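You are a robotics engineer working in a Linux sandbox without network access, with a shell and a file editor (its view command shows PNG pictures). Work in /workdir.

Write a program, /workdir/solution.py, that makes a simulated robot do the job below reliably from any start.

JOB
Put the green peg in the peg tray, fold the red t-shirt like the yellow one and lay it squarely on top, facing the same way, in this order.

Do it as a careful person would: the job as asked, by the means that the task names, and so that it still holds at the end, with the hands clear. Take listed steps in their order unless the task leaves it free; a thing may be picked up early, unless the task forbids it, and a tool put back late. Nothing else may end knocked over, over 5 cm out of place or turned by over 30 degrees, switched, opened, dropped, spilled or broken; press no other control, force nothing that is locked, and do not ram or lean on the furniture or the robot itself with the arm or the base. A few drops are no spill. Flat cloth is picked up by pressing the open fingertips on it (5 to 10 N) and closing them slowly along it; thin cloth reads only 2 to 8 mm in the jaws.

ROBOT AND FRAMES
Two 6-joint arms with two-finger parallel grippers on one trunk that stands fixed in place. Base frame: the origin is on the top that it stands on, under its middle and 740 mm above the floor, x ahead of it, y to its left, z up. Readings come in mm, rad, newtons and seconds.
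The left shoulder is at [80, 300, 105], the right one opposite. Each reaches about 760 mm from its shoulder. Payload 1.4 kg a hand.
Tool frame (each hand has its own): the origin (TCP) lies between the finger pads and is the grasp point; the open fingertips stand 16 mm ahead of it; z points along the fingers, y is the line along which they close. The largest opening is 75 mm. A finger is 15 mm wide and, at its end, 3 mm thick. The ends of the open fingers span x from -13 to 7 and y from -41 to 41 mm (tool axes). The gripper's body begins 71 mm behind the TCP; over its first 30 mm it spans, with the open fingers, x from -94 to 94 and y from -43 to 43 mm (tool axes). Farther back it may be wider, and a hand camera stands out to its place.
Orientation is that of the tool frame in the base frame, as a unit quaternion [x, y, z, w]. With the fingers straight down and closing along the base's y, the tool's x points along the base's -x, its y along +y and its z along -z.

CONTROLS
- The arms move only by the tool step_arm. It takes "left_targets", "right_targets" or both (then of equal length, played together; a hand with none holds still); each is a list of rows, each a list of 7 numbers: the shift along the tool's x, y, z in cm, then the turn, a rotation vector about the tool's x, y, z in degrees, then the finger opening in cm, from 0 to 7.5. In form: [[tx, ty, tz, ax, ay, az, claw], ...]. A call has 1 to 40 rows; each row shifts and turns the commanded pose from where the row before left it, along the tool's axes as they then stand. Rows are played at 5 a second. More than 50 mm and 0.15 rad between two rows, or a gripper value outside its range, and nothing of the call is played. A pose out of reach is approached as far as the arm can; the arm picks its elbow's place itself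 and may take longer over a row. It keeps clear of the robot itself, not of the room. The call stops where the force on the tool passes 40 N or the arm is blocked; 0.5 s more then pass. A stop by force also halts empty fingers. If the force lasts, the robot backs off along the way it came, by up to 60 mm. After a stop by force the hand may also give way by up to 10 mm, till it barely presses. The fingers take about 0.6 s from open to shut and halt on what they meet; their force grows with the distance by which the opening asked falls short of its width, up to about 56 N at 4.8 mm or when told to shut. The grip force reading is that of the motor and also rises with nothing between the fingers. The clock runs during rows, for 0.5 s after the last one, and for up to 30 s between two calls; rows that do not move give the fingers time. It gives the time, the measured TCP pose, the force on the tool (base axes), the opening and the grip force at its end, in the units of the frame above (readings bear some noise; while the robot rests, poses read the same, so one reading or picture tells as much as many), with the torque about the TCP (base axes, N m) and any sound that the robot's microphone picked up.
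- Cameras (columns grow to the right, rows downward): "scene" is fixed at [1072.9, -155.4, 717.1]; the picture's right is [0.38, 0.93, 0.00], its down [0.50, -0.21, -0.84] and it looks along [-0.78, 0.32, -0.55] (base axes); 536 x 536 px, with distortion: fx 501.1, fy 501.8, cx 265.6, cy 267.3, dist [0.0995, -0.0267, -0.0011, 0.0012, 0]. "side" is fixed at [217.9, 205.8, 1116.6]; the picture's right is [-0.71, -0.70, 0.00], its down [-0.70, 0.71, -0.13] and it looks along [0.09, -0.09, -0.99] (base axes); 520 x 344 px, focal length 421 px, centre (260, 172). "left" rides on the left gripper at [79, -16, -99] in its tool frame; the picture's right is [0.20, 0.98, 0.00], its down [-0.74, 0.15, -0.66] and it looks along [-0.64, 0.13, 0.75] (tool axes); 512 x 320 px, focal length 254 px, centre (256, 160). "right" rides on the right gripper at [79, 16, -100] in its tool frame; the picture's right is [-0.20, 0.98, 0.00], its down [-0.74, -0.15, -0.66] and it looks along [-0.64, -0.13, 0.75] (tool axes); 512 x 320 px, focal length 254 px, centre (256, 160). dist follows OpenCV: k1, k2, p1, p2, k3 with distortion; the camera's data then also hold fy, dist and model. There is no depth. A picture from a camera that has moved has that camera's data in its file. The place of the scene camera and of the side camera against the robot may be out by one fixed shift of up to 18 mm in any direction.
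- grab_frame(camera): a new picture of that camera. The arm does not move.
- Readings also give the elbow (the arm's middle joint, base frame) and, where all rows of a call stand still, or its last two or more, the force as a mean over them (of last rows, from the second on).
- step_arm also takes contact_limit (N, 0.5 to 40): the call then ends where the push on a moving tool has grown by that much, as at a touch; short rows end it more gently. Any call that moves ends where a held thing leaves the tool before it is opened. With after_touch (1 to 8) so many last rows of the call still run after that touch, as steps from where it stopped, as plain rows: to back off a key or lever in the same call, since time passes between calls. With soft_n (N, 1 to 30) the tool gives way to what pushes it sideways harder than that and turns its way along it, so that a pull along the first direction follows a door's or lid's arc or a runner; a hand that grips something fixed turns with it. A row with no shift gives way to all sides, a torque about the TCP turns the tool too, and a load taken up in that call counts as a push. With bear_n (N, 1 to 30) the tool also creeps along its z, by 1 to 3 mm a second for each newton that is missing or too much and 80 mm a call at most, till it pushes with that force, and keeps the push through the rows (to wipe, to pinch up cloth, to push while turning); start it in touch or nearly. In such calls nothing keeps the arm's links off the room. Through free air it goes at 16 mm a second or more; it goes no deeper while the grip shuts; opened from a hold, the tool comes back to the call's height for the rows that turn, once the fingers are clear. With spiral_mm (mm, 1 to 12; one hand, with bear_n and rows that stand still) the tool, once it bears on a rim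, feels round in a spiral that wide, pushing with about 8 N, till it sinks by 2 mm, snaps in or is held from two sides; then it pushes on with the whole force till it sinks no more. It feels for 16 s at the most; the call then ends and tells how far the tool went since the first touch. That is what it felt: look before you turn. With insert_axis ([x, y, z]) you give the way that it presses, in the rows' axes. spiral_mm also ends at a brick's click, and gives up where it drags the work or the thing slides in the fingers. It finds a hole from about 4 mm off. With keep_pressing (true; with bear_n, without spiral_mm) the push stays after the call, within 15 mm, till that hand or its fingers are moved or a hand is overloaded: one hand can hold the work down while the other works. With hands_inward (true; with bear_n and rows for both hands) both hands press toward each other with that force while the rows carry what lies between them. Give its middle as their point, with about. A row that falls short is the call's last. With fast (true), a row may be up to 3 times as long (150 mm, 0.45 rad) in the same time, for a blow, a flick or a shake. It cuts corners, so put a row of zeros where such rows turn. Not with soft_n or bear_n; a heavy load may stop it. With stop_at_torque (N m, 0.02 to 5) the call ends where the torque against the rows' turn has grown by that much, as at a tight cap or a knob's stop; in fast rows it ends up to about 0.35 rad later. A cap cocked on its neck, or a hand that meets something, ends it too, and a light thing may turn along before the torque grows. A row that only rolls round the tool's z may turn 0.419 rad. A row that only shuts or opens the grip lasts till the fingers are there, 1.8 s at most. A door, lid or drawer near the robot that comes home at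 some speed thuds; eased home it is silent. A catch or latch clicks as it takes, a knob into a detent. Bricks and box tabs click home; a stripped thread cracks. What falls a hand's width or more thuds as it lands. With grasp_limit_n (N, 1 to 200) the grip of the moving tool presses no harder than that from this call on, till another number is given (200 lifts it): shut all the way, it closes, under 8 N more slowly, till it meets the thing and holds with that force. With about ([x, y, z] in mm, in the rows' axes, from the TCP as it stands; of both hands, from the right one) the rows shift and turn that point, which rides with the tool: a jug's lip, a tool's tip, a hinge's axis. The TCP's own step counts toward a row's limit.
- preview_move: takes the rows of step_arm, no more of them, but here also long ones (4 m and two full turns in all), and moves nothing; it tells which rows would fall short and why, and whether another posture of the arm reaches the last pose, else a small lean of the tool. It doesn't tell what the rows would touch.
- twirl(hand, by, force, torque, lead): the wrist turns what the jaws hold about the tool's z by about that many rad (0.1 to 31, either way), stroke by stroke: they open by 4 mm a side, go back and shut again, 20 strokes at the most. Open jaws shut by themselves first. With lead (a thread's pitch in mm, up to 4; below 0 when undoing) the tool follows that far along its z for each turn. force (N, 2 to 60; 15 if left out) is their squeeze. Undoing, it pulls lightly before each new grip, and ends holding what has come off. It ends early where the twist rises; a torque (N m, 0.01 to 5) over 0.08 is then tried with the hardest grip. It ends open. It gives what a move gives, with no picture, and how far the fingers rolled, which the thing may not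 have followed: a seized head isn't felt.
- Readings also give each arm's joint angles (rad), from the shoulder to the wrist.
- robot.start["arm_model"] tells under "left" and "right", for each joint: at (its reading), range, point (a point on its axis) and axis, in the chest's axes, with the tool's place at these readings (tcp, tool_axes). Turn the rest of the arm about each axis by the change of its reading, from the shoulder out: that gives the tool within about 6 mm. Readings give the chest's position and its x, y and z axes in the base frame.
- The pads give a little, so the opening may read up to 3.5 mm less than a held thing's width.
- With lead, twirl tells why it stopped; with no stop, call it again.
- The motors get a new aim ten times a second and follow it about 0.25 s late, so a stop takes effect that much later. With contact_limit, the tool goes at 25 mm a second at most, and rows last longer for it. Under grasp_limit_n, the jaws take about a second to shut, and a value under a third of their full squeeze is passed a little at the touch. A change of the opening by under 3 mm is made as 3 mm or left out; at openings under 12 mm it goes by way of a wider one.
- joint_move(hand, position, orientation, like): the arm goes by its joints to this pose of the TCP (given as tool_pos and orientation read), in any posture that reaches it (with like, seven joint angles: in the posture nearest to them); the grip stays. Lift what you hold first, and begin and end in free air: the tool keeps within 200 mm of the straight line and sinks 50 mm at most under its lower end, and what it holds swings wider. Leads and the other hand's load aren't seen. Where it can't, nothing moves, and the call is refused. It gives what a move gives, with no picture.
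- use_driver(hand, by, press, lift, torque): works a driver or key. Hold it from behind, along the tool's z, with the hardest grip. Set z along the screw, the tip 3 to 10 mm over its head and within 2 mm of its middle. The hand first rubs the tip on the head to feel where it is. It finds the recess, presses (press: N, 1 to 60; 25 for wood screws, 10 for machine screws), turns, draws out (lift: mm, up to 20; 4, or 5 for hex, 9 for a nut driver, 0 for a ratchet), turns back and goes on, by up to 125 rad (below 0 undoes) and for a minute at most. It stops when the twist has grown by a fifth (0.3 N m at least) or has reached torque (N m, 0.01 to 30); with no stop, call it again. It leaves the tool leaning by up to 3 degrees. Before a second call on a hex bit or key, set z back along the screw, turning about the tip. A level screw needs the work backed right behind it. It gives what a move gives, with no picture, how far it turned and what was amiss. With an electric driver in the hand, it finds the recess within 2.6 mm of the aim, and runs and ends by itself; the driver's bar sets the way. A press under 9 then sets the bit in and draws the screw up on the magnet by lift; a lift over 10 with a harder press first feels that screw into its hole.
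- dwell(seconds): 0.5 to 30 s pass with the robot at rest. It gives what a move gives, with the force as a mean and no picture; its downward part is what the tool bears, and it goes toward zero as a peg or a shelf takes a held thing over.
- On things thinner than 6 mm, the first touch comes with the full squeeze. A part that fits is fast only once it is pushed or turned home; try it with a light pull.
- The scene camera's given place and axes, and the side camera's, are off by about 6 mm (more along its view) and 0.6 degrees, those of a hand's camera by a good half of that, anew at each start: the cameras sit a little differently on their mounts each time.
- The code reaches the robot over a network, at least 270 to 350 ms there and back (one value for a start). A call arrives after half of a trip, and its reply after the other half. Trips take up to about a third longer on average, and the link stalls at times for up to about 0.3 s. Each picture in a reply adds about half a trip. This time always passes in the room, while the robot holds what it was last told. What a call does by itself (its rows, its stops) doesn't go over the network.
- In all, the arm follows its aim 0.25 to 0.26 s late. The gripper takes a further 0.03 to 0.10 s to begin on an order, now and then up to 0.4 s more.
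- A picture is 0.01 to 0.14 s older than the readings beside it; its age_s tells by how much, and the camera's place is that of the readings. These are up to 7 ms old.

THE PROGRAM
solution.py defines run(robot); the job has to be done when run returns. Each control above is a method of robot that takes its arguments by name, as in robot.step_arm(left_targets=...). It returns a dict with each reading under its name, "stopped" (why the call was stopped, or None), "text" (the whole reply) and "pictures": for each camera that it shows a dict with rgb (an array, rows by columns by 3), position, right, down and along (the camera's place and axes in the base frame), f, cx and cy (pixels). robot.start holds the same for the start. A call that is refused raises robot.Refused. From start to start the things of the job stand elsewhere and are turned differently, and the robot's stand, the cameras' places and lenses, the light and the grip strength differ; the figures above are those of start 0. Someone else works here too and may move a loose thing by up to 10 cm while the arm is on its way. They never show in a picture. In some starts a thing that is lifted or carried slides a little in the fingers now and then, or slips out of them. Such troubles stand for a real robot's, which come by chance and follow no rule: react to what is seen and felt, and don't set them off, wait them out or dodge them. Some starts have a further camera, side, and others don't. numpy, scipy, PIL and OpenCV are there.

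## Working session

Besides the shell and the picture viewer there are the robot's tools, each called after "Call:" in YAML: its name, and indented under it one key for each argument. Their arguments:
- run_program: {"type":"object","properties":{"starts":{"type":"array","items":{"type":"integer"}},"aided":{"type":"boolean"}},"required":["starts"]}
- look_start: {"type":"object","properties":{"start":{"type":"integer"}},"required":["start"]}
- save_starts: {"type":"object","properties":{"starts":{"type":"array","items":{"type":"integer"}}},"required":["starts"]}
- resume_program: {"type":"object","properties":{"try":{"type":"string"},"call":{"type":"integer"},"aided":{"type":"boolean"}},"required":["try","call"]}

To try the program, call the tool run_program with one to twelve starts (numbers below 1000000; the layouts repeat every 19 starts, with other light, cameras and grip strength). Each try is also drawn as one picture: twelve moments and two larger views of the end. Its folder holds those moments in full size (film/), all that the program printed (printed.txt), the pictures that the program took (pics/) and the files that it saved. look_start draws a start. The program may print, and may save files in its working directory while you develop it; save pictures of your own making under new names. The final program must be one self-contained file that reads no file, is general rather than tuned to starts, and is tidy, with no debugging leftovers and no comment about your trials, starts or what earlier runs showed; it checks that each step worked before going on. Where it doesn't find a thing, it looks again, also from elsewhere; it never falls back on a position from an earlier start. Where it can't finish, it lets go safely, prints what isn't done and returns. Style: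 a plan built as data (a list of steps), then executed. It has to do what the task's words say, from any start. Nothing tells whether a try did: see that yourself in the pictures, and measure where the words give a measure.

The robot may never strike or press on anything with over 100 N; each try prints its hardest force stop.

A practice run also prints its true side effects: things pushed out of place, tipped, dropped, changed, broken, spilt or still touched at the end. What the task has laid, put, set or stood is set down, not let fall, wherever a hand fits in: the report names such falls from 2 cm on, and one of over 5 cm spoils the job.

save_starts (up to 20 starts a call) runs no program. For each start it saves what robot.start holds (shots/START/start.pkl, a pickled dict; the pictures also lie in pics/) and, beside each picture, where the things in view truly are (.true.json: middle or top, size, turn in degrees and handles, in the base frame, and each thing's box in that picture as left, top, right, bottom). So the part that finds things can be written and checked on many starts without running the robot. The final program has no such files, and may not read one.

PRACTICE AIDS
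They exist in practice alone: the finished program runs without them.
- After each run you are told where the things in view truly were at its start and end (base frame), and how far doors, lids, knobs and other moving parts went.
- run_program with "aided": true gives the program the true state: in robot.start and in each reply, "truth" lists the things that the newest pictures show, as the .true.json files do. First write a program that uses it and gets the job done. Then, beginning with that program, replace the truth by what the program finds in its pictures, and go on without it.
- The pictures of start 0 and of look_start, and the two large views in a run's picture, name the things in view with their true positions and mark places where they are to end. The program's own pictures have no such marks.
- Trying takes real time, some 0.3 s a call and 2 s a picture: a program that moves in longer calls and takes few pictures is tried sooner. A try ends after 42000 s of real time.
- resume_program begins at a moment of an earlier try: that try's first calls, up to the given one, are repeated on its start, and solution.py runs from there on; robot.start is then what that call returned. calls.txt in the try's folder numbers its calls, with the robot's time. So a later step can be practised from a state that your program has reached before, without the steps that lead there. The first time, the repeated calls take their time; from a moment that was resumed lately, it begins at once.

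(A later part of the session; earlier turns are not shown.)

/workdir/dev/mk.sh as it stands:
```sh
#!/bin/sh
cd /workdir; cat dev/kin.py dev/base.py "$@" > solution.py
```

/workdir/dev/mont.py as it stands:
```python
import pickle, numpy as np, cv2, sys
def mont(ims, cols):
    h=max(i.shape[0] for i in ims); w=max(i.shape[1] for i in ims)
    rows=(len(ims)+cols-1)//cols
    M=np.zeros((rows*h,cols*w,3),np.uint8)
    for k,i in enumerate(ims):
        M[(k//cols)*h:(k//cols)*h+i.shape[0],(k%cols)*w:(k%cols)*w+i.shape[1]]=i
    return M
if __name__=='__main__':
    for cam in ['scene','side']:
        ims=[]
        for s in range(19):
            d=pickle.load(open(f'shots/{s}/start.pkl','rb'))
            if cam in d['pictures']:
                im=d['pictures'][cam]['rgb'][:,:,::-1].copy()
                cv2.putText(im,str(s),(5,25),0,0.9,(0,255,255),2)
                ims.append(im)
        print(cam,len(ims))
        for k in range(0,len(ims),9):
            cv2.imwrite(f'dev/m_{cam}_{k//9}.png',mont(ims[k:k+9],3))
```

```bash
cd /workdir && cat src/3_see.py src/4_work.py
```

```text
# ------------------------------------------------------------------------------------ vision

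CELL, GRID_CORNER, GRID_SHAPE = 2.0, at(-230, -500), (390, 620)

# Colours as (least hue, greatest hue, least saturation), measured against the bare table.
HUES = {"red": (-35, 25, 0.27), "brown": (22, 62, 0.17), "yellow": (58, 100, 0.21), "green": (100, 178, 0.13),
        "blue": (190, 280, 0.17)}
TRAY_COLOURS = ("brown", "blue", "green")

# A rectangular thing: the middle of its top, the bearing of its length, and (length, width).
Box = namedtuple("Box", "centre angle size")


def cell_of(point):
    return np.round((point - GRID_CORNER)[..., :2] / CELL).astype(int)


def place_of(cells):
    return GRID_CORNER + CELL * np.asarray(cells, float) @ np.eye(2, 3)


GRID = place_of(np.dstack(np.indices(GRID_SHAPE)[::-1]))


def window(field, point, half):
    """The part of a map that lies within half cells of point; zero beyond the map."""
    column, row = cell_of(point)
    return cv2.warpAffine(field, np.float32([[1, 0, half - column], [0, 1, half - row]]), (2 * half + 1,) * 2)


class View:
    """A picture, with what is needed to lay it out as a map of the table."""

    def __init__(self, camera, picture, arms, white=None, shift=0.0):
        self.picture = picture
        self.position = TO_TABLE @ picture["position"] + shift
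        self.axes = TO_TABLE @ np.column_stack([picture[name] for name in ("right", "down", "along")])
        logs = np.log(cv2.GaussianBlur(np.float32(picture["rgb"]), (0, 0), 0.7) + 4)
        self.tones = np.dstack([logs[..., 0] - logs[..., 1], logs[..., 1] - logs[..., 2], logs.mean(2)])
        self.clear = self.unhidden(camera, arms)
        self.white = self.table_tone() if white is None else white

    def pixels(self, points):
        x, y, depth = np.moveaxis((points - self.position) @ self.axes, -1, 0)
        x, y = x / np.maximum(depth, 1), y / np.maximum(depth, 1)
        if "dist" in self.picture:
            k1, k2, p1, p2, k3 = self.picture["dist"]
            square = np.minimum(x * x + y * y, 1.5)
            gain = 1 + square * (k1 + square * (k2 + square * k3))
            x, y = (x * gain + 2 * p1 * x * y + p2 * (square + 2 * x * x),
                    y * gain + 2 * p2 * x * y + p1 * (square + 2 * y * y))
        focal = self.picture["f"]
        pixels = np.stack([self.picture["cx"] + focal * x, self.picture["cy"] + self.picture.get("fy", focal) * y], -1)
        return np.where(depth[..., None] > 1, np.clip(pixels - 0.5, -5000, 5000), -5000).astype(np.float32)

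    def unhidden(self, camera, arms):
        """Which pixels the robot itself does not cover."""
        clear = np.ones(self.tones.shape[:2], np.uint8)
        balls = [(height * POLE, 45 if height < 40 else 16) for height in range(20, 900, 20)]
        for hand, joints in arms.posture().items():
            tip, axes = arms.pose(hand)
            if hand == camera:
                gap = arms.opening(hand) / 2
                solids = [[(x, side * y, z) for z, xs, ys in ((3, (-13, 13), (gap - 3, gap + 7)),
                                                              (-40, (-20, 22), (gap - 3, gap + 22)),
                                                              (-75, (-20, 22), (gap - 3, gap + 27)))
                           for x in xs for y in ys] for side in (-1, 1)]
                solids.append([(x, y, z) for x in (-60, 14) for y in (-52, 52) for z in (-70, -95)])
                for solid in solids:
                    cv2.fillConvexPoly(clear, cv2.convexHull(np.int32(self.pixels(tip + solid @ axes.T))), 0)
            else:
                balls += list(zip(chain(hand, joints)[2][0], RADII))
                balls += [(tip + axes @ at(0, side * arms.opening(hand) / 2, -20), 20) for side in (-1, 1)]
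            balls += [(FOOT[hand] + height * UP, 55) for height in (30, 100, 170)]
        for centre, radius in balls:
            depth = (centre - self.position) @ self.axes[:, 2]
            if depth > radius:
                size = (radius + 12) * self.picture["f"] * length(centre - self.position) / depth ** 2
                cv2.circle(clear, np.int32(self.pixels(centre)).tolist(), int(min(size, 2000)), 0, -1)
        return clear

    def sample(self, height):
        """The tones on the level plane at height, and where they are known."""
        pixels = self.pixels(GRID + height * UP)
        return cv2.remap(self.tones, pixels, None, cv2.INTER_LINEAR), cv2.remap(self.clear, pixels, None, cv2.INTER_NEAREST)

    def table_tone(self):
        tones, known = self.sample(0)
        pale = tones[(known > 0) & (np.abs(tones[..., 0]) < 0.25) & (np.abs(tones[..., 1] - 0.12) < 0.32)
                     & (np.abs(GRID[..., 1] + 80) < 270)]
        if len(pale) < 200:
            return np.array([0.06, 0.16, 5.0])
        return np.median(pale[pale[:, 2] >= np.median(pale[:, 2])], 0)

    def map(self, colours, height):
        """Evidence for the colours on the plane at height: 1 where seen, -1 where not, 0 where unknown."""
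        tones, known = self.sample(height)
        a, b, _ = np.moveaxis(tones - self.white, -1, 0)
        hue, saturation = (np.degrees(np.arctan2(b, a)) + 60) % 360 - 60, np.hypot(a, b)
        strength = np.max([saturation / least * ((hue > low) & (hue < high))
                           for low, high, least in map(HUES.get, colours)], 0)
        return np.float32(np.clip(4 * (strength - 1), -1, 1) * known)

    def front_edge(self):
        """How far inward the table's front edge lies: where the bare top ends."""
        tones, known = self.sample(0)
        a, b, light = np.moveaxis(tones - self.white, -1, 0)
        bare = known * np.where((np.hypot(a, b) < 0.1) & (light > -0.45), 1.0, -1.0)
        rise = np.cumsum(bare[:, np.abs(GRID[0, :, 0] - 300) < 450].sum(1))
        sharpness = rise[20:] - 2 * rise[10:-10] + rise[:-20]
        return GRID[10 + sharpness[:GRID_SHAPE[0] // 3].argmax(), 0, 1] + CELL / 2


def agreement(field, pattern, slack):
    """The shift of pattern, from the middle of field, at which both agree best, and how well (-1 to 1)."""
    overlap = cv2.matchTemplate(np.abs(field), np.abs(pattern), cv2.TM_CCORR)
    scores = cv2.matchTemplate(field, pattern, cv2.TM_CCORR) / (overlap + 0.05 * np.abs(pattern).sum() + 1e-6)
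    shifts = CELL * (np.dstack(np.indices(scores.shape)[::-1]) - len(scores) // 2)
    best = np.unravel_index((scores - 0.02 * (shifts ** 2).sum(2) / slack ** 2).argmax(), scores.shape)
    return at(*shifts[best]), float(scores[best])


def fit_shape(field, corners, centre, angles, reach, slack=60.0, margin=12.0):
    """Where near centre, and at which of the angles, a polygon best matches a map; and how well."""
    half = int((np.linalg.norm(corners, axis=1).max() + margin) / CELL) + 2
    part, best = window(field, centre, half + int(reach / CELL)), None
    for angle in angles:
        inside = np.zeros((2 * half + 1,) * 2, np.uint8)
        cv2.fillPoly(inside, [np.int32(16 * (corners @ turned(angle)[:2, :2].T / CELL + half))], 1, shift=4)
        depth = ndimage.distance_transform_edt(inside) * CELL
        around = ndimage.distance_transform_edt(1 - inside) * CELL <= margin
        pattern = np.where(inside, np.where(depth <= margin, 1.0, 0.15), -1.0 * around)
        shift, score = agreement(part, np.float32(pattern), slack)
        if best is None or score > best[2]:
            best = (place_of(cell_of(centre)) + shift + centre[2] * UP, angle, score)
    return best


def corners_of(size):
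    return np.array([[1, 1], [-1, 1], [-1, -1], [1, -1]]) * np.divide(size, 2)


def blobs(field, least_area):
    """The outlines of the patches in a map, largest first; hidden cells count as the nearest known ones."""
    gap, nearest = ndimage.distance_transform_edt(field == 0, return_indices=True)
    mask = np.uint8((field[tuple(nearest)] > 0) & (gap < 25))
    mask = cv2.morphologyEx(cv2.morphologyEx(mask, cv2.MORPH_CLOSE, np.ones((3, 3))), cv2.MORPH_OPEN, np.ones((3, 3)))
    contours = sorted(cv2.findContours(mask, cv2.RETR_EXTERNAL, cv2.CHAIN_APPROX_NONE)[0], key=cv2.contourArea, reverse=True)
    return [place_of(contour[:, 0]) for contour in contours if cv2.contourArea(contour) * CELL ** 2 >= least_area]


def box_round(outline, height=0.0):
    centre, size, degrees = cv2.minAreaRect(np.float32(outline[:, :2]))
    angle = math.radians(degrees) + (math.pi / 2 if size[1] > size[0] else 0)
    return Box(at(*centre, height), wrapped(angle, math.pi), (max(size), min(size)))


def farthest(outline, direction):
    """The end of an outline in a direction."""
    extent = outline @ unit(direction)
    ends = outline[extent > extent.max() - 3]
    return ends[np.linalg.norm(ends - outline[extent.argmax()], axis=1) < 25].mean(0)


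def inward_at(outline, point, radius=45.0):
    """The direction from a point on an outline into the shape."""
    nearest = np.linalg.norm(outline - point, axis=1).argmin()
    steps = int(radius / CELL / 1.15)
    near = outline[(nearest + np.arange(-steps, steps + 1)) % len(outline)]
    return unit(unit(near[0] - near[-1]) @ turned(-math.pi / 2) * 6 + near.mean(0) - point)


# ------------------------------------------------------------------------- looking and taking

HOVER, PRESS, HOLDING = 42.0, 6.0, 0.7
PEG_TOP, TRAY_TOP, PILE_TOP = 16.0, 30.0, 42.0

# Where the fingers go down: their middle, the line along which they close, their opening, and how far the hand
# moves while they close, so that one finger can stay where it is.
Pinch = namedtuple("Pinch", "point closing opening sweep", defaults=(np.zeros(3),))

# A place for each hand, with the turn since the pinch, the way the fingers point, and how much these matter.
Station = namedtuple("Station", "places turn pointing firmness", defaults=(0.0, -UP, 1.0))


def attitude(closing, station):
    upright = turned(station.turn) @ np.column_stack([left_of(closing), closing, -UP])
    tilt = np.cross(-UP, unit(station.pointing))
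    return Rotation.from_rotvec(unit(tilt) * math.asin(min(1.0, length(tilt)))).as_matrix() @ upright


class Bench:
    """The robot at its table: looks at it, and takes hold of things where the hand cameras see them."""

    def __init__(self, robot):
        self.robot, self.arms = robot, Arms(robot)
        self.whites = {camera: View(camera, picture, self.arms).white
                       for camera, picture in robot.start["pictures"].items()}
        self.misses, self.views, self.edge = [], [], None

    def grab(self, camera):
        shift = np.mean(self.misses, 0) if self.misses and camera == "side" else 0.0
        picture = self.robot.grab_frame(camera=camera)["pictures"][camera]
        return View(camera, picture, self.arms, self.whites[camera], shift)

    def look(self):
        self.arms.park()
        self.views = [self.grab("side")]
        self.edge = self.views[0].front_edge()

    def map(self, colours, height, views=None):
        """The map from the first of the views that sees each cell; only what is on the table counts."""
        field = np.zeros(GRID_SHAPE, np.float32)
        for view in views or self.views:
            field = np.where(field == 0, view.map(colours, height), field)
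        return np.where(GRID[..., 1] < self.edge - (20 if views else 0), np.float32(0 if views else -1), field)

    def find_box(self, colours, height, sizes):
        """The patch of these colours whose length and width lie within sizes."""
        field = self.map(colours, height)
        for outline in blobs(field, 0.5 * sizes[0][0] * sizes[1][0]):
            box = box_round(outline, height)
            if all(low <= side <= high for side, (low, high) in zip(box.size, sizes)):
                centre, angle, _ = fit_shape(field, corners_of(box.size), box.centre,
                                             box.angle + np.radians(np.arange(-6, 7, 1.5)), 10)
                return Box(centre, angle, box.size)
        raise Setback("nothing %s of the right size is in view" % colours[0])

    def find_again(self, view, colours, box, slack=25.0):
        """The box as a hand camera sees it from close by."""
        centre, angle, score = fit_shape(self.map(colours, box.centre[2], [view]), corners_of(box.size), box.centre,
                                         box.angle + np.radians(np.arange(-12, 13, 2)), 50, slack)
        if score < 0.5:
            raise Setback("the %s thing is not where it was" % colours[0])
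        return Box(centre, angle, box.size)

    def cloth(self, height=3.0):
        outlines = blobs(self.map(["red"], height), 8000)
        if not outlines:
            raise Setback("the red t-shirt is not in view")
        return outlines[0]

    def miss(self, hand, point, height):
        """How far from its place in the overview the hand's camera sees the cloth around point."""
        half, reach = 60, 22
        seen = window(self.map(["red"], height, [self.grab(hand)]), point, half)
        spread = cv2.getGaussianKernel(2 * half + 1, 45 / CELL)
        shift, score = agreement(window(self.map(["red"], height), point, half + reach),
                                 np.float32(seen * (spread @ spread.T)), 18.0)
        if score < 0.6:
            raise Setback("the cloth is not where it was")
        return -shift

    def goals(self, closings, station, misses):
        wishes = {hand: attitude(closing, station).T for hand, closing in closings.items()}
        return {hand: Goal(station.places[hand] + misses.get(hand, 0),
                           [(axis, axes[axis], weight * station.firmness) for axis, weight in enumerate((1, 1, 1.5))])
                for hand, axes in wishes.items()}

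    def stance(self, pinches, route=()):
        """The posture for the pinches, each hand the way round that also suits the route; and the closing lines."""
        goals, posture, closings = {}, {}, {}
        stations = [station for leg in route for station in leg.postures]
        for hand, pinch in pinches.items():
            options = []
            for closing in (pinch.closing, -pinch.closing):
                goal = Goal(pinch.point, [(1, closing, 8.0), (2, -UP, 2.0)])
                found, cost = solve_afresh(hand, goal, self.arms.boxes)
                if stations:
                    cost += 2 * self.arms.through(found, [self.goals({hand: closing}, one, {}) for one in stations], {})[1]
                options.append((cost + 0.1 * found[hand][5] ** 2, goal, found[hand], closing))
            _, goals[hand], posture[hand], closings[hand] = min(options, key=lambda option: option[0])
        return self.arms.through(posture, [goals] * 2)[0][-1], closings

    def legs(self, posture, closings, route, misses):
        """The route with postures in place of its stations."""
        legs = []
        for leg in route:
            postures = self.arms.through(posture, [self.goals(closings, one, misses) for one in leg.postures])[0]
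            legs.append(leg._replace(postures=postures))
            posture = postures[-1]
        return legs

    def line_up(self, posture, opening, height):
        """Hover over the posture's places and find by how much each hand has to shift to be over them."""
        arms = self.arms
        points = {hand: pose_of(hand, joints)[0] for hand, joints in posture.items()}
        arms.travel(arms.shifted(posture, HOVER * UP), opening)
        misses = {hand: self.miss(hand, point, height) for hand, point in points.items()}
        if max(map(length, misses.values())) > 14:
            arms.move([Leg([arms.shifted(posture, {hand: miss + HOVER * UP for hand, miss in misses.items()})], opening, 12)])
            misses = {hand: self.miss(hand, point, height) for hand, point in points.items()}
        return misses

    def settle(self, posture, opening):
        """Bring the fingertips to just over the posture, correcting for where the joints come to rest."""
        arms = self.arms
        for height in (30, 20):
            arms.move([Leg([arms.shifted(posture, height * UP)], opening, 12)], learn=True)
            if all(length((arms.pose(hand)[0] - pose_of(hand, joints)[0]) * FLAT) < 3 for hand, joints in posture.items()):
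                break

    def carry(self, pinches, route, release, height=3.0):
        """Pinch the cloth, take it along the route and let it go."""
        arms, opening = self.arms, max(pinch.opening for pinch in pinches.values())
        posture, closings = self.stance(pinches, route)
        misses = self.line_up(posture, opening, height)
        posture = arms.shifted(posture, misses)
        closed = arms.shifted(posture, {hand: pinch.sweep for hand, pinch in pinches.items()})
        legs = self.legs(closed, closings, route + release, misses)
        self.settle(posture, opening)
        arms.move([Leg([arms.shifted(posture, 8 * UP)], opening, 14), Leg([posture], opening, 9),
                   Leg([pressing(posture, PRESS)], opening, 16), Leg([pressing(closed, PRESS + 0.5)], 0, rows=4)])
        if min(arms.opening(hand) for hand in pinches) < HOLDING:
            raise Setback("the fingers closed on nothing")
        arms.move([Leg([arms.shifted(closed, 10 * UP)], 0)] + legs[:len(route)])
        held = min(arms.opening(hand) for hand in pinches) >= HOLDING
        arms.move(legs[len(route):])
        if not held:
            raise Setback("the cloth slipped from the fingers")

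    def push(self, points, shift, force=3.0, height=3.0):
        """Slide the cloth along under lightly pressing fingertips."""
        arms = self.arms
        posture, _ = self.stance({hand: Pinch(point, unit(shift), 30) for hand, point in points.items()})
        posture = arms.shifted(posture, self.line_up(posture, 30, height))
        way = [arms.shifted(posture, shift * part) for part in (0, 0.1, 0.55, 1)]
        self.settle(posture, 30)
        arms.move([Leg([arms.shifted(posture, 8 * UP)], 30, 14), Leg([posture], 30, 9),
                   Leg([pressing(one, force) for one in way], 30, 20), Leg([arms.shifted(way[-1], 25 * UP)], 30, 30)])

    def let_go(self):
        """Open the hands where they are, low enough that nothing falls, and clear them."""
        arms = self.arms
        posture = arms.posture()
        arms.move([Leg([arms.shifted(posture, 2 * UP)], 40, rows=3), Leg([arms.raised(posture)], 40, 30)])
```

```bash
cd /workdir && cat src/5_job.py src/dbg.py dev/r10.py src/mk.sh
```

```text
# ----------------------------------------------------------------------------------- the job

VAR = dict(bite=34, sweep=1.0, swing=0, lean=0.8, hem_along=False, hold="collar", push=3.0)

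SHIRT_LENGTH, BODY_WIDTH = 418.0, 296.0


def edge_pinch(edge, inward, opening=None):
    """A pinch with the outer finger just on the cloth's edge, which it sweeps to the inner one."""
    opening = opening or VAR["bite"]
    return Pinch(edge * FLAT + inward * (opening / 2 + 5) + edge[2] * UP, inward, opening, VAR["sweep"] * inward * opening / 2)


def held_point(pinch):
    """The spot of the cloth that ends between the fingertips."""
    return pinch.point + pinch.closing * pinch.opening / 2


def pair(middle, angle, span):
    return {"left": middle + toward(angle) * span / 2, "right": middle - toward(angle) * span / 2}


def letting_go(last, brush=np.zeros(3), opening=40):
    """Open the fingers, moving along brush, and lift them away."""
    def moved(shift):
        return [last._replace(places={hand: place + shift for hand, place in last.places.items()})]
    return [Leg(moved(0.4 * brush + UP), opening, rows=2), Leg(moved(brush + 14 * UP), opening, 25),
            Leg(moved(1.3 * brush + 80 * UP), opening)]


def lifting(pinches, top, turn):
    """Stations from the pinches up to the places top, rising first."""
    stations = []
    for part, rise in ((0.0, 0.2), (0.1, 0.45), (0.3, 0.75), (0.6, 0.97)):
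        start = {hand: pinch.point for hand, pinch in pinches.items()}
        lines = [places["left"] - places["right"] for places in (start, top)]
        middle = sum((1 - part) * start[hand] + part * top[hand] for hand in HANDS) / 2
        span = length(lines[0] * FLAT) + (length(lines[1] * FLAT) - length(lines[0] * FLAT)) * part
        places = pair(middle * FLAT, bearing(lines[0]) + turn * (part + rise) / 2, span)
        stations.append(Station({hand: places[hand] + rise * top[hand][2] * UP for hand in HANDS}, turn * (part + rise) / 2))
    return stations


def folding(pinches, lines, top, lean):
    """The route that turns the pinched edge over; lines gives each hand a point and the inward normal of its fold."""
    stations = []
    for angle in np.radians([25, 55, 90, 125, 155, 180]):
        places = {}
        for hand, pinch in pinches.items():
            point, inward = lines[hand]
            start = pinch.point + pinch.sweep
            beyond = (point - held_point(pinch)) @ inward
            travel = (point - start) @ inward + beyond - 0.6 * top
            part = (1 - math.cos(angle)) / 2
            places[hand] = start * FLAT + inward * travel * part + UP * (0.8 * beyond * math.sin(angle) + (top + 6) * part ** 0.3)
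        stations.append(Station(places, 0.0, -UP - lean * part * inward))
    return [Leg(stations[:-1], 0, 36), Leg(stations[-1:], 0, 16)], letting_go(stations[-1], 36 * inward, 26)


class Job(Bench):
    def put_peg(self):
        arms = self.arms
        self.look()
        peg = self.find_box(["green"], PEG_TOP - 4, ((75, 135), (8, 34)))
        tray = self.find_box(TRAY_COLOURS, TRAY_TOP, ((125, 185), (65, 115)))
        pile = self.find_box(["yellow"], PILE_TOP, ((150, 270), (120, 230)))
        arms.boxes = [tray, pile]
        posture, closings = self.stance({"left": Pinch(peg.centre * FLAT + 4 * UP, left_of(toward(peg.angle)), 46)})
        arms.travel(arms.shifted(posture, 55 * UP + 12 * left_of(closings["left"])), 46)
        seen = self.find_again(self.grab("left"), ["green"], peg._replace(size=(peg.size[0], 18)))
        self.misses.append((seen.centre - peg.centre) * FLAT)
        closing = left_of(toward(seen.angle))
        closing *= np.sign(closing @ closings["left"])
        posture = arms.through(posture, [{"left": Goal(seen.centre * FLAT + 4 * UP, [(1, closing, 8.0), (2, -UP, 2.0)])}])[0][0]
        self.settle(posture, 46)
        arms.move([Leg([arms.shifted(posture, 6 * UP)], 46, 14), Leg([posture], 46, 8), Leg([posture], 0)], grasp_limit_n=25)
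        if not 11 < arms.opening("left") < 22:
            raise Setback("the peg is not between the fingers")

        tray = tray._replace(centre=tray.centre + self.misses[-1])
        posture, closings = self.stance({"left": Pinch(tray.centre * FLAT + 10 * UP, left_of(toward(tray.angle)), 0)})
        arms.travel(arms.shifted(posture, 62 * UP + 30 * left_of(closings["left"])), 0)
        view = self.grab("left")
        tray = self.find_again(view, TRAY_COLOURS, tray)
        closing = left_of(toward(tray.angle))
        closing *= np.sign(closing @ closings["left"])
        other = GRID[(view.map(["blue"], 18) > 0) & (np.linalg.norm(GRID - tray.centre * FLAT, axis=2) < 70)]
        aside = -12 * np.sign((other.mean(0) - tray.centre) @ closing) if len(other) > 30 else 0
        posture = arms.through(posture, [{"left": Goal(tray.centre * FLAT + aside * closing + 10 * UP,
                                                        [(1, closing, 8.0), (2, -UP, 2.0)])}])[0][0]
        self.settle(arms.shifted(posture, 8 * UP), 0)
        arms.move([Leg([arms.shifted(posture, 6 * UP)], 0, 14), Leg([posture], 0, 8), Leg([posture], 27),
                   Leg([arms.shifted(posture, 50 * UP)], 27, 20)], grasp_limit_n=200)
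        self.look()
        self.tray = self.find_box(TRAY_COLOURS, TRAY_TOP, ((125, 185), (65, 115)))
        self.pile = self.find_box(["yellow"], PILE_TOP, ((150, 270), (120, 230)))
        arms.boxes = [self.tray, self.pile]
        self.room = (self.pile.centre + corners_of(self.pile.size) @ turned(self.pile.angle)[:, :2].T)[:, 0].min()

    def open_heap(self):
        outline = self.cloth(14)
        gaps = np.linalg.norm(outline[:, None] - outline, axis=2)
        ends = sorted(outline[list(np.unravel_index(gaps.argmax(), gaps.shape))], key=lambda end: end @ at(1, 1))
        ends = [farthest(outline, end - other) for end, other in (ends, ends[::-1])]
        line = unit(ends[1] - ends[0])
        pinches = {"right": Pinch(ends[0] + 19 * line + UP, line, 55), "left": Pinch(ends[1] - 19 * line + UP, left_of(line), 55)}
        span, middle, edge = gaps.max() + 22, min(215, self.room - 280), self.edge
        way = [(edge - 75, 315, 0), (edge - 75, 185, 0), (edge - 20, 75, 0), (edge + 80, 38, 0), (edge + 180, 36, 0.04),
               (-85, 30, 0.14), (-48, 10, 0.2)]
        stations = [Station(pair(at(middle, inward, up), angle, span - 2 * index), angle - bearing(line))
                    for index, (inward, up, angle) in enumerate(way)]
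        self.carry(pinches, [Leg(lifting(pinches, stations[0].places, -bearing(line)) + stations, 0)],
                   letting_go(stations[-1], opening=55), 14)
        self.look()

    def bare_hem(self):
        outline, edge = self.cloth(), self.edge
        sleeve = farthest(outline[outline[:, 0] > outline[:, 0].mean()], at(0.5, 1))
        hem = farthest(outline[outline[:, 1] < edge + 150], at(1, -0.35))
        line = unit(sleeve - hem)
        hem = hem + line * max(0, edge + 10 - hem[1]) / line[1]
        pinches = {"right": edge_pinch(hem + 14 * line + 3 * UP, left_of(line)),
                   "left": Pinch(sleeve + 22 * inward_at(outline, sleeve) + 2 * UP, left_of(line), 50)}
        span = length(held_point(pinches["right"]) - pinches["left"].point) - 5
        rise, last = 0.25 * span, edge + 318
        way = [(edge - 70, 310, 0, rise), (edge - 70, 180, 0, rise), (edge - 25, 70, 0.45 * rise, 0.8 * rise),
               (edge + 70, 38, 0.85 * rise, 0.45 * rise), (edge + 190, 36, 0.9 * rise, 15), (last - 35, 30, 0.9 * rise, 5),
               (last, 10, 0.9 * rise, 0)]
        stations = []
        for inward, up, ahead, above in way:
            ahead = min(ahead, 5 - inward)
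            along = math.sqrt(span ** 2 - ahead ** 2 - above ** 2)
            stations.append(Station({"right": at(135, inward, up), "left": at(135 + along, inward + ahead, up + above)},
                                    math.atan2(ahead, along) - bearing(line)))
        self.carry(pinches, [Leg(lifting(pinches, stations[0].places, -bearing(line)) + stations, 0)], letting_go(stations[-1], opening=50))
        self.look()

    def lay_flat(self):
        outline, edge = self.cloth(), self.edge
        corners = {"left": farthest(outline, at(-1, 1)), "right": farthest(outline, at(-1, -1))}
        line = unit(corners["left"] - corners["right"])
        corners["right"] = corners["right"] + line * max(0, edge + 4 - corners["right"][1])
        body = -left_of(line)
        pinches = {hand: edge_pinch(corners[hand] + 14 * side * line + 3 * UP, body) for hand, side in (("left", -1), ("right", 1))}
        span = min(length(corners["left"] - corners["right"]), BODY_WIDTH) - 28
        hang = SHIRT_LENGTH - VAR["bite"] - 5
        last = min(self.room - 22, 495) - VAR["bite"] / 2
        foot, turn = last - hang, math.pi / 2 - bearing(line)

        def station(along, up):
            return Station(pair(at(along, edge + 160, up), math.pi / 2, span), turn, firmness=0.7)

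        rising = lifting(pinches, station(230, hang + 35).places, turn) + [station(200, hang + 35)]
        laying = [station(foot + part * hang, up * hang) for part, up in ((0.14, 0.91), (0.42, 0.7), (0.72, 0.42), (0.93, 0.15))]
        route = [Leg(rising, 0)] + {
            0: [Leg([station(foot - 15, hang + 25)], 0, 35), Leg([station(foot - 15, hang + 5)], 0, rows=3)],
            1: [Leg([station(foot + 10, hang + 20)], 0)],
            2: [Leg([station(foot + 30, hang + 20)], 0, 80)]}[VAR["swing"]]
        route += [Leg(laying, 0), Leg([station(last, 10)], 0, 25)]
        self.carry(pinches, route, letting_go(station(last, 10), 20 * ALONG, 36))
        self.look()

    def spread_pose(self):
        """The middle of the collar's end and the direction toward the hem, of the shirt lying flat."""
        outline = self.cloth()
        centre, angle, score = fit_shape(self.map(["red"], 3), corners_of((SHIRT_LENGTH - 20, BODY_WIDTH)), outline.mean(0),
                                         np.radians(np.arange(-16, 17, 1.5)), 70, 200)
        return outline, centre, toward(angle), score

    def fold_side(self, outline, down, lines, side):
        """Fold one side in; side is 1 for the inner and -1 for the outer one."""
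        out = side * left_of(down)
        top = (outline @ down).min()
        hem = farthest(outline[outline @ down > top + 300], down + out)
        upper = outline[(outline @ down < top + 215) & (outline[:, 1] > self.edge + 8)]
        tip = farthest(upper, out - 0.15 * down)
        inward = unit(inward_at(outline, tip) - 1.5 * out)
        pinches = {"right": edge_pinch(tip + 4 * inward + 3 * UP, inward),
                   "left": edge_pinch(hem - 12 * out + 3 * UP, -down) if VAR["hem_along"] else edge_pinch(hem - 15 * down + 3 * UP, -out)}
        inward = -side * left_of(unit(lines[1] - lines[0]))
        self.carry(pinches, *folding(pinches, {hand: (lines[0], inward) for hand in HANDS}, 8, VAR["lean"]))
        self.look()

    def fold_inner(self):
        outline, centre, down, score = self.spread_pose()
        self.down, out = down, left_of(down)
        self.fold_side(outline, down, (centre - 200 * down + 93 * out, centre + 200 * down + 82 * out), 1)

    def inner_line(self):
        outline = self.cloth()
        along, across = outline @ self.down, outline @ left_of(self.down)
        ends = outline[(across > across.max() - 60) & (along > along.min() + 50) & (along < along.max() - 30)]
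        slope, offset = np.polyfit(ends[:, 0], ends[:, 1], 1)
        return outline, [at(x, offset + slope * x) for x in (outline[:, 0].min() + 20, outline[:, 0].max())]

    def draw_in(self):
        outline, (top, bottom) = self.inner_line()
        shift = self.edge + 305 - (top + 0.25 * (bottom - top))[1]
        if shift > 12:
            self.push({hand: top + part * (bottom - top) - 35 * INWARD + 7 * UP for hand, part in (("right", 0.22), ("left", 0.8))},
                      shift * INWARD, VAR["push"])
            self.look()

    def fold_outer(self):
        outline, (top, bottom) = self.inner_line()
        self.down = down = unit(bottom - top) @ turned(-0.027)
        self.fold_side(outline, down, (top - 186 * left_of(down), bottom - 164 * left_of(down)), -1)

    def fold_half(self):
        outline = self.cloth()
        down = toward(box_round(outline).angle)
        top, across = (outline @ down).min(), left_of(down)
        pinches = {hand: edge_pinch(farthest(outline[outline @ down > top + 330], down + side * across) - 15 * down + 5 * UP, -side * across)
                   for hand, side in (("left", 1), ("right", -1))}
        self.down = down
        self.carry(pinches, *folding(pinches, {hand: (down * (top + 224), -down) for hand in HANDS}, 16, VAR["lean"]))
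        self.look()

    def transfer(self):
        outline, down, pile = self.cloth(10), self.down, self.pile
        along, across = outline @ down, outline @ left_of(down)
        middle = (across.min() + across.max()) / 2
        neck = farthest(outline[np.abs(across - middle) < 12], -down)
        neck += left_of(down) * (middle - neck @ left_of(down))
        pinch = edge_pinch(neck + 6 * UP, down, VAR["bite"] + 14)
        hang = along.max() - held_point(pinch) @ down
        collar = toward(pile.angle) * np.sign(math.sin(pile.angle))
        foot = pile.centre - collar * (along.max() - along.min()) / 2
        turn = wrapped(bearing(collar) - bearing(down))
        start = pinch.point + pinch.sweep
        way = [Station({"left": start * FLAT + part * hang * down + up * hang * UP}) for part, up in ((0.1, 0.25), (0.4, 0.6), (0.8, 1.0))]
        over = foot - 10 * collar + (hang + 25) * UP
        way += [Station({"left": (1 - part) * way[-1].places["left"] * FLAT + part * over * FLAT + over[2] * UP}, turn * part, -UP - part * collar)
                for part in (0.3, 0.65)]
        hanging = Station({"left": over}, turn, -UP - 1.5 * collar, 2.0)
        laying = [Station({"left": foot + part * hang * collar + up * hang * UP}, turn, -UP - 1.4 * collar, 2.0)
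                  for part, up in ((0.0, 1.0), (0.18, 0.88), (0.45, 0.68), (0.75, 0.4), (0.93, 0.18), (1.0, 0.07))]
        self.carry({"left": pinch}, [Leg(way + [hanging], 0, 36), Leg(laying[:1], 0, rows=3), Leg(laying[1:], 0, 28)],
                   letting_go(laying[-1], 40 * collar, 24), 10)
        self.look()


PLAN = [Job.put_peg, Job.open_heap, Job.bare_hem, Job.lay_flat, Job.fold_inner, Job.draw_in, Job.fold_outer, Job.fold_half,
        Job.transfer]


# ======================= development only =======================
import builtins, time, traceback, pickle
np.set_printoptions(precision=1, suppress=True, linewidth=200)
def log(*a):
    with open('log.txt', 'a') as f: builtins.print(*a, file=f)
PEGS=[(252,-82),(206,-194),(263,-172),(315,-24),(235,-58),(181,-95),(191,-144),(225,153),(117,15),(317,-69),(196,-209),(171,18),(165,81),(273,-64),(156,-32),(247,-120),(233,-151),(59,-107),(191,6)]
DBG = dict(tag='', t0=time.time(), truth={}, n=0)
def layout(robot):
    p = [t for t in robot.start['truth'] if t['name'] == 'green peg'][0]['centre']
    return int(np.argmin([math.hypot(p[0] - a, p[1] - b) for a, b in PEGS]))
def wrap(cls, name, after=None, before=None):
    inner = getattr(cls, name)
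    def outer(self, *a, **k):
        if before: before(self, *a, **k)
        r = None
        try:
            r = inner(self, *a, **k); return r
        finally:
            if after: after(self, r, *a, **k)
    setattr(cls, name, outer)
def after_play(s, r, paths, **k):
    r = s.reading; DBG['n'] += 1
    extra = [l[:200] for l in r['text'].split('\n') if l and not l.startswith(('left_', 'right_', 'chest', 'clock', 'left joints', 'right joints'))]
    log(f"[{r['clock']:.1f}s real {time.time()-DBG['t0']:.0f}] {DBG['tag']} rows {len(next(iter(paths.values())))}", (r['stopped'] or '')[:150], extra or '')
def after_move(s, r, legs, **k):
    for h, q in legs[-1].postures[-1].items():
        p, R = s.pose(h); p1, R1 = pose_of(h, q)
        log('    ', h, 'at', p, 'err', p - p1, 'jerr', np.degrees(joints_for(h, p, R) - q), 'tilt', round(math.degrees(math.acos(min(1, -R[2, 2])))), 'open', s.opening(h), 'F', np.array(s.reading[h + '_wrist_force']))
wrap(Arms, 'play', after_play); wrap(Arms, 'move', after_move)
def tt(p): return (TO_TABLE @ p).round().astype(int).tolist()
def grab(self, camera):
    shift = np.mean(self.misses, 0) if self.misses and camera == "side" else 0.0
    r = self.robot.grab_frame(camera=camera); DBG['n'] += 1
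    for t in r.get('truth', []):
        if 'centre' in t: DBG['truth'][t['name']] = t
    t = DBG['truth'].get('red t-shirt')
    if t and camera == 'side':
        log('   truth', [tt(p) for p in t['own_corners']], 'neck', tt(t['neck']), 'open', t['lies_open'], 'top', t['top_z'], {k: v for k, v in t.items() if k not in ('name', 'centre', 'corners', 'own_corners', 'neck', 'lies_open', 'top_z', 'box')} or '')
    with open('snaps.txt', 'a') as f: builtins.print(repr((DBG['tag'], (camera,), DBG['truth'])), file=f)
    with open('states.pkl', 'ab') as f: pickle.dump((DBG['tag'], camera, DBG['n'], {k: v for k, v in self.arms.reading.items() if k != 'pictures'}, shift, self.whites, self.edge), f)
    return View(camera, r['pictures'][camera], self.arms, self.whites[camera], shift)
if 'Bench' in globals():
    Bench.grab = grab
    wrap(Bench, 'miss', lambda s, r, hand, point, height: log('   miss', hand, point, '->', r))
    wrap(Bench, 'find_box', lambda s, r, c, *a: log('   box', c, r))
    wrap(Bench, 'find_again', lambda s, r, v, c, box, *a: log('   again', c, r and (r.centre - box.centre, round(math.degrees(r.angle - box.angle)))))
    wrap(Bench, 'look', lambda s, r: s.grab('scene') if DBG['tag'] in DBG.get('scene', ()) else None)
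    wrap(Bench, 'carry', before=lambda s, pinches, *a, **k: log('   pinch', {h: (p.point, round(math.degrees(bearing(p.closing)))) for h, p in pinches.items()}))
def drive(robot, plan, job=None):
    job = job or Job(robot)
    for step in plan:
        DBG['tag'] = step.__name__
        for attempt in range(3):
            log('==', step.__name__, attempt, 'call', DBG['n'])
            try:
                step(job); break
            except Setback as e:
                log('   SETBACK', e)
                try: job.let_go(); job.look()
                except Setback as e: log('   SETBACK in let_go', e)
                if 'slipped' in str(e): return job
            except Exception:
                log(traceback.format_exc()); return job
        else: return job
    return job
def after_legs(s, legs, posture, closings, route, misses):
    for leg, plan in zip(legs, route):
        for q, st in zip(leg.postures, plan.postures):
            for h in q:
                e = length(pose_of(h, q[h])[0] - st.places[h] - misses[h])
                if e > 2: log('   SHORT', DBG['tag'], h, st.places[h], round(e))
    if DBG['tag'] == 'transfer': log('   attitudes', [(round(math.degrees(bearing(R[:, 0]))), round(math.degrees(math.asin(R[2, 0]))), round(math.degrees(math.acos(-R[2, 2])))) for leg in legs[1:3] for q in leg.postures for R in [pose_of('left', q['left'])[1]]])
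def after_stance(s, r, pinches, *a):
    for h, q in r[0].items():
        R = pose_of(h, q)[1]; tilt = math.degrees(math.acos(min(1, -R[2, 2]))); off = math.degrees(math.acos(min(1, R[:, 1] @ r[1][h]))); slant = math.degrees(math.asin(R[2, 1]))
        if tilt > 30 or off > 10 or abs(slant) > 2: log('   STANCE', DBG['tag'], h, pinches[h].point, 'tilt', round(tilt), 'off', round(off), 'slant', round(slant, 1))
wrap(Bench, 'legs', after_legs); wrap(Bench, 'stance', after_stance)
def run(robot):
    L = layout(robot); k = [0, 2, 3, 4, 5, 6, 8, 9, 10, 12, 13, 15, 1, 7, 11, 14, 16, 17, 18].index(L) % 12
    VAR.update(swing=k % 3, bite=(34, 26)[k // 3 % 2], sweep=(1.0, 1.0, 0.0, 1.0)[k % 4], hem_along=k // 6, push=(3.0, 5.0)[k % 2])
    DBG['scene'] = ('lay_flat', 'fold_half', 'transfer')
    log('VARIANT', L, VAR); drive(robot, PLAN)
#!/bin/sh
cd /workdir; cat src/[0-9]_*.py "$@" > solution.py
```

```bash
cd /workdir && cat dev/fake2.py && cat dev/show.py
```

```text
"""dry run: kinematic stand-in with drawn maps. python3 dev/fake2.py [-v] starts"""
import sys,pickle,json,glob,os,numpy as np,importlib.util,time,math,cv2
from scipy.spatial.transform import Rotation as Rot
sys.path.insert(0,'/workdir/dev')
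from col import truth
def loadsol():
    spec=importlib.util.spec_from_file_location('sol','/workdir/solution.py'); S=importlib.util.module_from_spec(spec); spec.loader.exec_module(S); return S
HALF=[(0,15),(60,-5),(148,35),(243,115),(190,198),(148,178),(148,413)]
def shirt(stage,job):
    e=job.edge; u1=min(job.room-22,495); vc=e+160
    st=lambda pts,vc:[(u1-413+t,vc+s) for s,t in pts]
    other=[(-s,t) for s,t in HALF[::-1]]; inner=[(0,15),(60,-5),(93,10),(82,413)]; vc2=e+305-90
    d=min(215,job.room-280)-215
    return {'bare_hem':[(65+d,-80),(370+d,-8),(372+d,-60),(345+d,-72),(465+d,-330),(380+d,-420),(150+d,-420),(80+d,-280),(0+d,-280)],
      'lay_flat':[(118,e+335),(118,e+39),(360,e+39),(420,e-40),(500,e+80),(450,e+380),(400,e+380),(360,e+335)],
      'fold_inner':st(HALF+other,vc),'draw_in':st(inner+other,vc),'fold_outer':st(inner+other,vc2),
      'fold_half':st(inner+[(-s,t) for s,t in inner[::-1]],vc2),'transfer':st([(0,15),(60,-5),(93,10),(88,219),(-88,219),(-93,10),(-60,-5)],vc2)}.get(stage)
class Fake:
    class Refused(Exception): pass
    def __init__(s,n):
        s.start=pickle.load(open(f'/workdir/shots/{n}/start.pkl','rb')); s.T=truth(n)
        s.start['truth']=list(s.T.values()); s.r=dict(s.start); s.r['text']=''; s.warn={}
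    def say(s,*a):
        key=(S.DBG['tag'],a[0],a[1])
        if key not in s.warn: s.warn[key]=1; S.log('WARN',S.DBG['tag'],*a)
    def step_arm(s,**k):
        r=dict(s.r); P={}
        for h in S.HANDS:
            if h+'_targets' in k:
                p=np.array(r[h+'_tool_pos']);R=Rot.from_quat(r[h+'_orientation']).as_matrix(); rows=k[h+'_targets']; assert 0<len(rows)<=40; P[h]=[]
                for row in rows:
                    m=3 if k.get('fast') else 1
                    assert np.linalg.norm(row[:3])<=5*m and np.radians(np.linalg.norm(row[3:6]))<=0.15*m and 0<=row[6]<=7.5,row
                    p=p+R@np.array(row[:3])*10; R=R@Rot.from_rotvec(np.radians(row[3:6])).as_matrix()
                    A=S.TO_TABLE@R; tip=S.TO_TABLE@p+A@S.TIP; q=S.joints_for(h,tip,A); P[h].append(q); t,_,b=S.chain(h,q); b=b[0]
                    if min((q-S.LOW).min(),(S.HIGH-q).min())<0.012 or S.length(t[0]-tip)>1: s.say('LIMIT',h,tip,np.degrees(q))
                    c=(np.linalg.norm(np.cross(b,S.POLE),axis=1)-S.RADII).min()
                    if c<52: s.say('POLE',h,tip,round(c))
                    if S.length((tip-S.FOOT[h])[:2])<195 and tip[2]<200: s.say('OWN',h,tip)
                r[h+'_tool_pos']=p.tolist(); r[h+'_orientation']=Rot.from_matrix(R).as_quat().tolist(); r[h+'_opening']=max(16 if S.DBG['tag']=='put_peg' else 3,row[6]*10)
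        for h in S.HANDS:
            if h not in P:
                A=S.TO_TABLE@Rot.from_quat(r[h+'_orientation']).as_matrix(); P[h]=[S.joints_for(h,S.TO_TABLE@r[h+'_tool_pos']+A@S.TIP,A)]*len(rows)
        a,b=(S.chain(h,np.array(P[h]))[2] for h in S.HANDS); c=(np.linalg.norm(a[:,:,None]-b[:,None],axis=3)-S.RADII[:,None]-S.RADII).min()
        if c<15: s.say('CLOSE','',round(c))
        r['clock']+=0.85+0.2*len(rows); s.r=r; return r
    def grab_frame(s,camera): return s.start
    def dwell(s,seconds): return s.r
def patch(f):
    def draw(pts):
        m=np.full(S.GRID_SHAPE,-1,np.float32); cv2.fillPoly(m,[S.cell_of(np.array([S.at(*p[:2]) for p in pts]))],1); return m
    def rect(n):
        t=f.T[n]; return S.TO_TABLE@t['centre']+S.corners_of(t['size'][:2])@S.turned(math.radians(t['yaw']-45))[:,:2].T
    def mp(job,colours,height,views=None):
        c=colours[0]
        if c=='red':
            pts=shirt(S.DBG['tag'],job)
            if pts is None:
                t=f.T['red t-shirt']; oc=np.array(t['own_corners']); A=S.unit((S.TO_TABLE@(oc[3]-oc[2]))*S.FLAT)
                pts=[S.TO_TABLE@t['centre']+a*A+b*S.left_of(A) for a,b in [(-154,35),(-90,-60),(-20,-110),(50,-50),(117,0),(112,30),(0,90),(-100,75)]]
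        else: pts=rect({'green':'green peg','brown':'peg tray','yellow':'folded yellow t-shirt'}[c])
        return np.where(S.GRID[...,1]<job.edge,np.float32(-1),draw(pts))
    S.Bench.map=mp
    S.View.front_edge=lambda v: -332. if (S.TO_TABLE@f.T['folded yellow t-shirt']['centre'])[1]>-190 else -382.
if __name__=='__main__':
    os.makedirs('/tmp/fk',exist_ok=True); os.chdir('/tmp/fk')
    for n in [int(a) for a in sys.argv[1:] if a.isdigit()]:
        for x in glob.glob('*'): os.remove(x)
        S=loadsol(); t=time.time(); f=Fake(n); patch(f); S.run(f); print('start',n,'cpu',round(time.time()-t,1),'clock',round(f.r['clock'],1))
        print(''.join(l[:200].rstrip()+'\n' for l in open('log.txt') if '-v' in sys.argv or not l.startswith(('     ','   truth','   box','   again','   miss','   pinch','[','==','VAR'))),end='')
"""python3 dev/show.py RUN cam tag[,tag..] [raw] [starts..]: ortho maps in table axes (right=-U.. up=-V) of tagged snaps"""
import cv2,sys,glob,json,numpy as np,os
sys.path.insert(0,'/workdir/dev')
from mont import mont
from ortho import project
U=np.array([1,1,0])/2**.5; V=np.array([-1,1,0])/2**.5
def load(f):
    c=json.load(open(f[:-4]+'.json')); c['rgb']=cv2.imread(f)[:,:,::-1].copy(); return c
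def snaps(d):
    """[(tag, {cam: file}, truth)]"""
    fs=sorted(f for f in glob.glob(f'{d}/pics/*.png') if not os.path.basename(f).startswith('000_') and os.path.exists(f[:-4]+'.json')); out=[]
    if not os.path.exists(f'{d}/snaps.txt'): return out
    for l in open(f'{d}/snaps.txt'):
        tag,cams,truth=eval(l); got={}
        for c in cams:
            if fs: got[c]=fs.pop(0); assert c in got[c],(c,got[c])
        out.append((tag,got,truth))
    return out
def uvmap(c,z=3,res=1.6,u0=-80,u1=560,v0=-460,v1=60):
    Vv,Uu=np.meshgrid(np.arange(v1,v0,-res),np.arange(u0,u1,res),indexing='ij')
    P=Uu[...,None]*U+Vv[...,None]*V+[0,0,z]
    uv=np.nan_to_num(project(c,P),nan=-9).astype(np.float32)
    im=cv2.remap(c['rgb'],uv[...,0]-0.5,uv[...,1]-0.5,cv2.INTER_LINEAR)[:,:,::-1].copy()
    px=lambda u,v:(int((u-u0)/res),int((v1-v)/res))
    for u in range(-100,900,100):
        for v in range(-400,200,100): cv2.circle(im,px(u,v),1 if u and v else 2,(255,255,0),-1)
    return im,px
if __name__=='__main__':
    run,cam,tags=sys.argv[1:4]; rest=sys.argv[4:]; raw='raw' in rest; only=[a for a in rest if a.isdigit()]; kw=dict((a.split('=')[0],float(a.split('=')[1])) for a in rest if '=' in a); cols=int(kw.pop('cols',0)); sc=kw.pop('sc',0.7)
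    ims=[]
    for d in sorted(glob.glob(f'/workdir/runs/{run}_start*'),key=lambda d:int(d.split('start')[1].split('_')[0])):
        s=d.split('start')[1]
        if only and s not in only: continue
        for tag,got,truth in snaps(d):
            if tag in tags.split(',') and cam in got:
                c=load(got[cam])
                if raw: im=cv2.resize(c['rgb'][:,:,::-1],None,fx=sc,fy=sc,interpolation=cv2.INTER_AREA if sc<1 else cv2.INTER_CUBIC)
                else:
                    im,px=uvmap(c,**kw); t=truth.get('red t-shirt')
                    if t:
                        for k,p in enumerate(t['own_corners']+[t['neck']]): cv2.putText(im,'0123n'[k],tuple(np.add(px(p@U,p@V),(-4,4)).tolist()),0,0.4,(0,255,0),1)
                cv2.putText(im,s+' '+tag,(5,20),0,0.7,(0,255,255),2); ims.append(im)
    cv2.imwrite('/workdir/dev/o.png',mont(ims,cols or (3 if len(ims)<10 else 4)))
```

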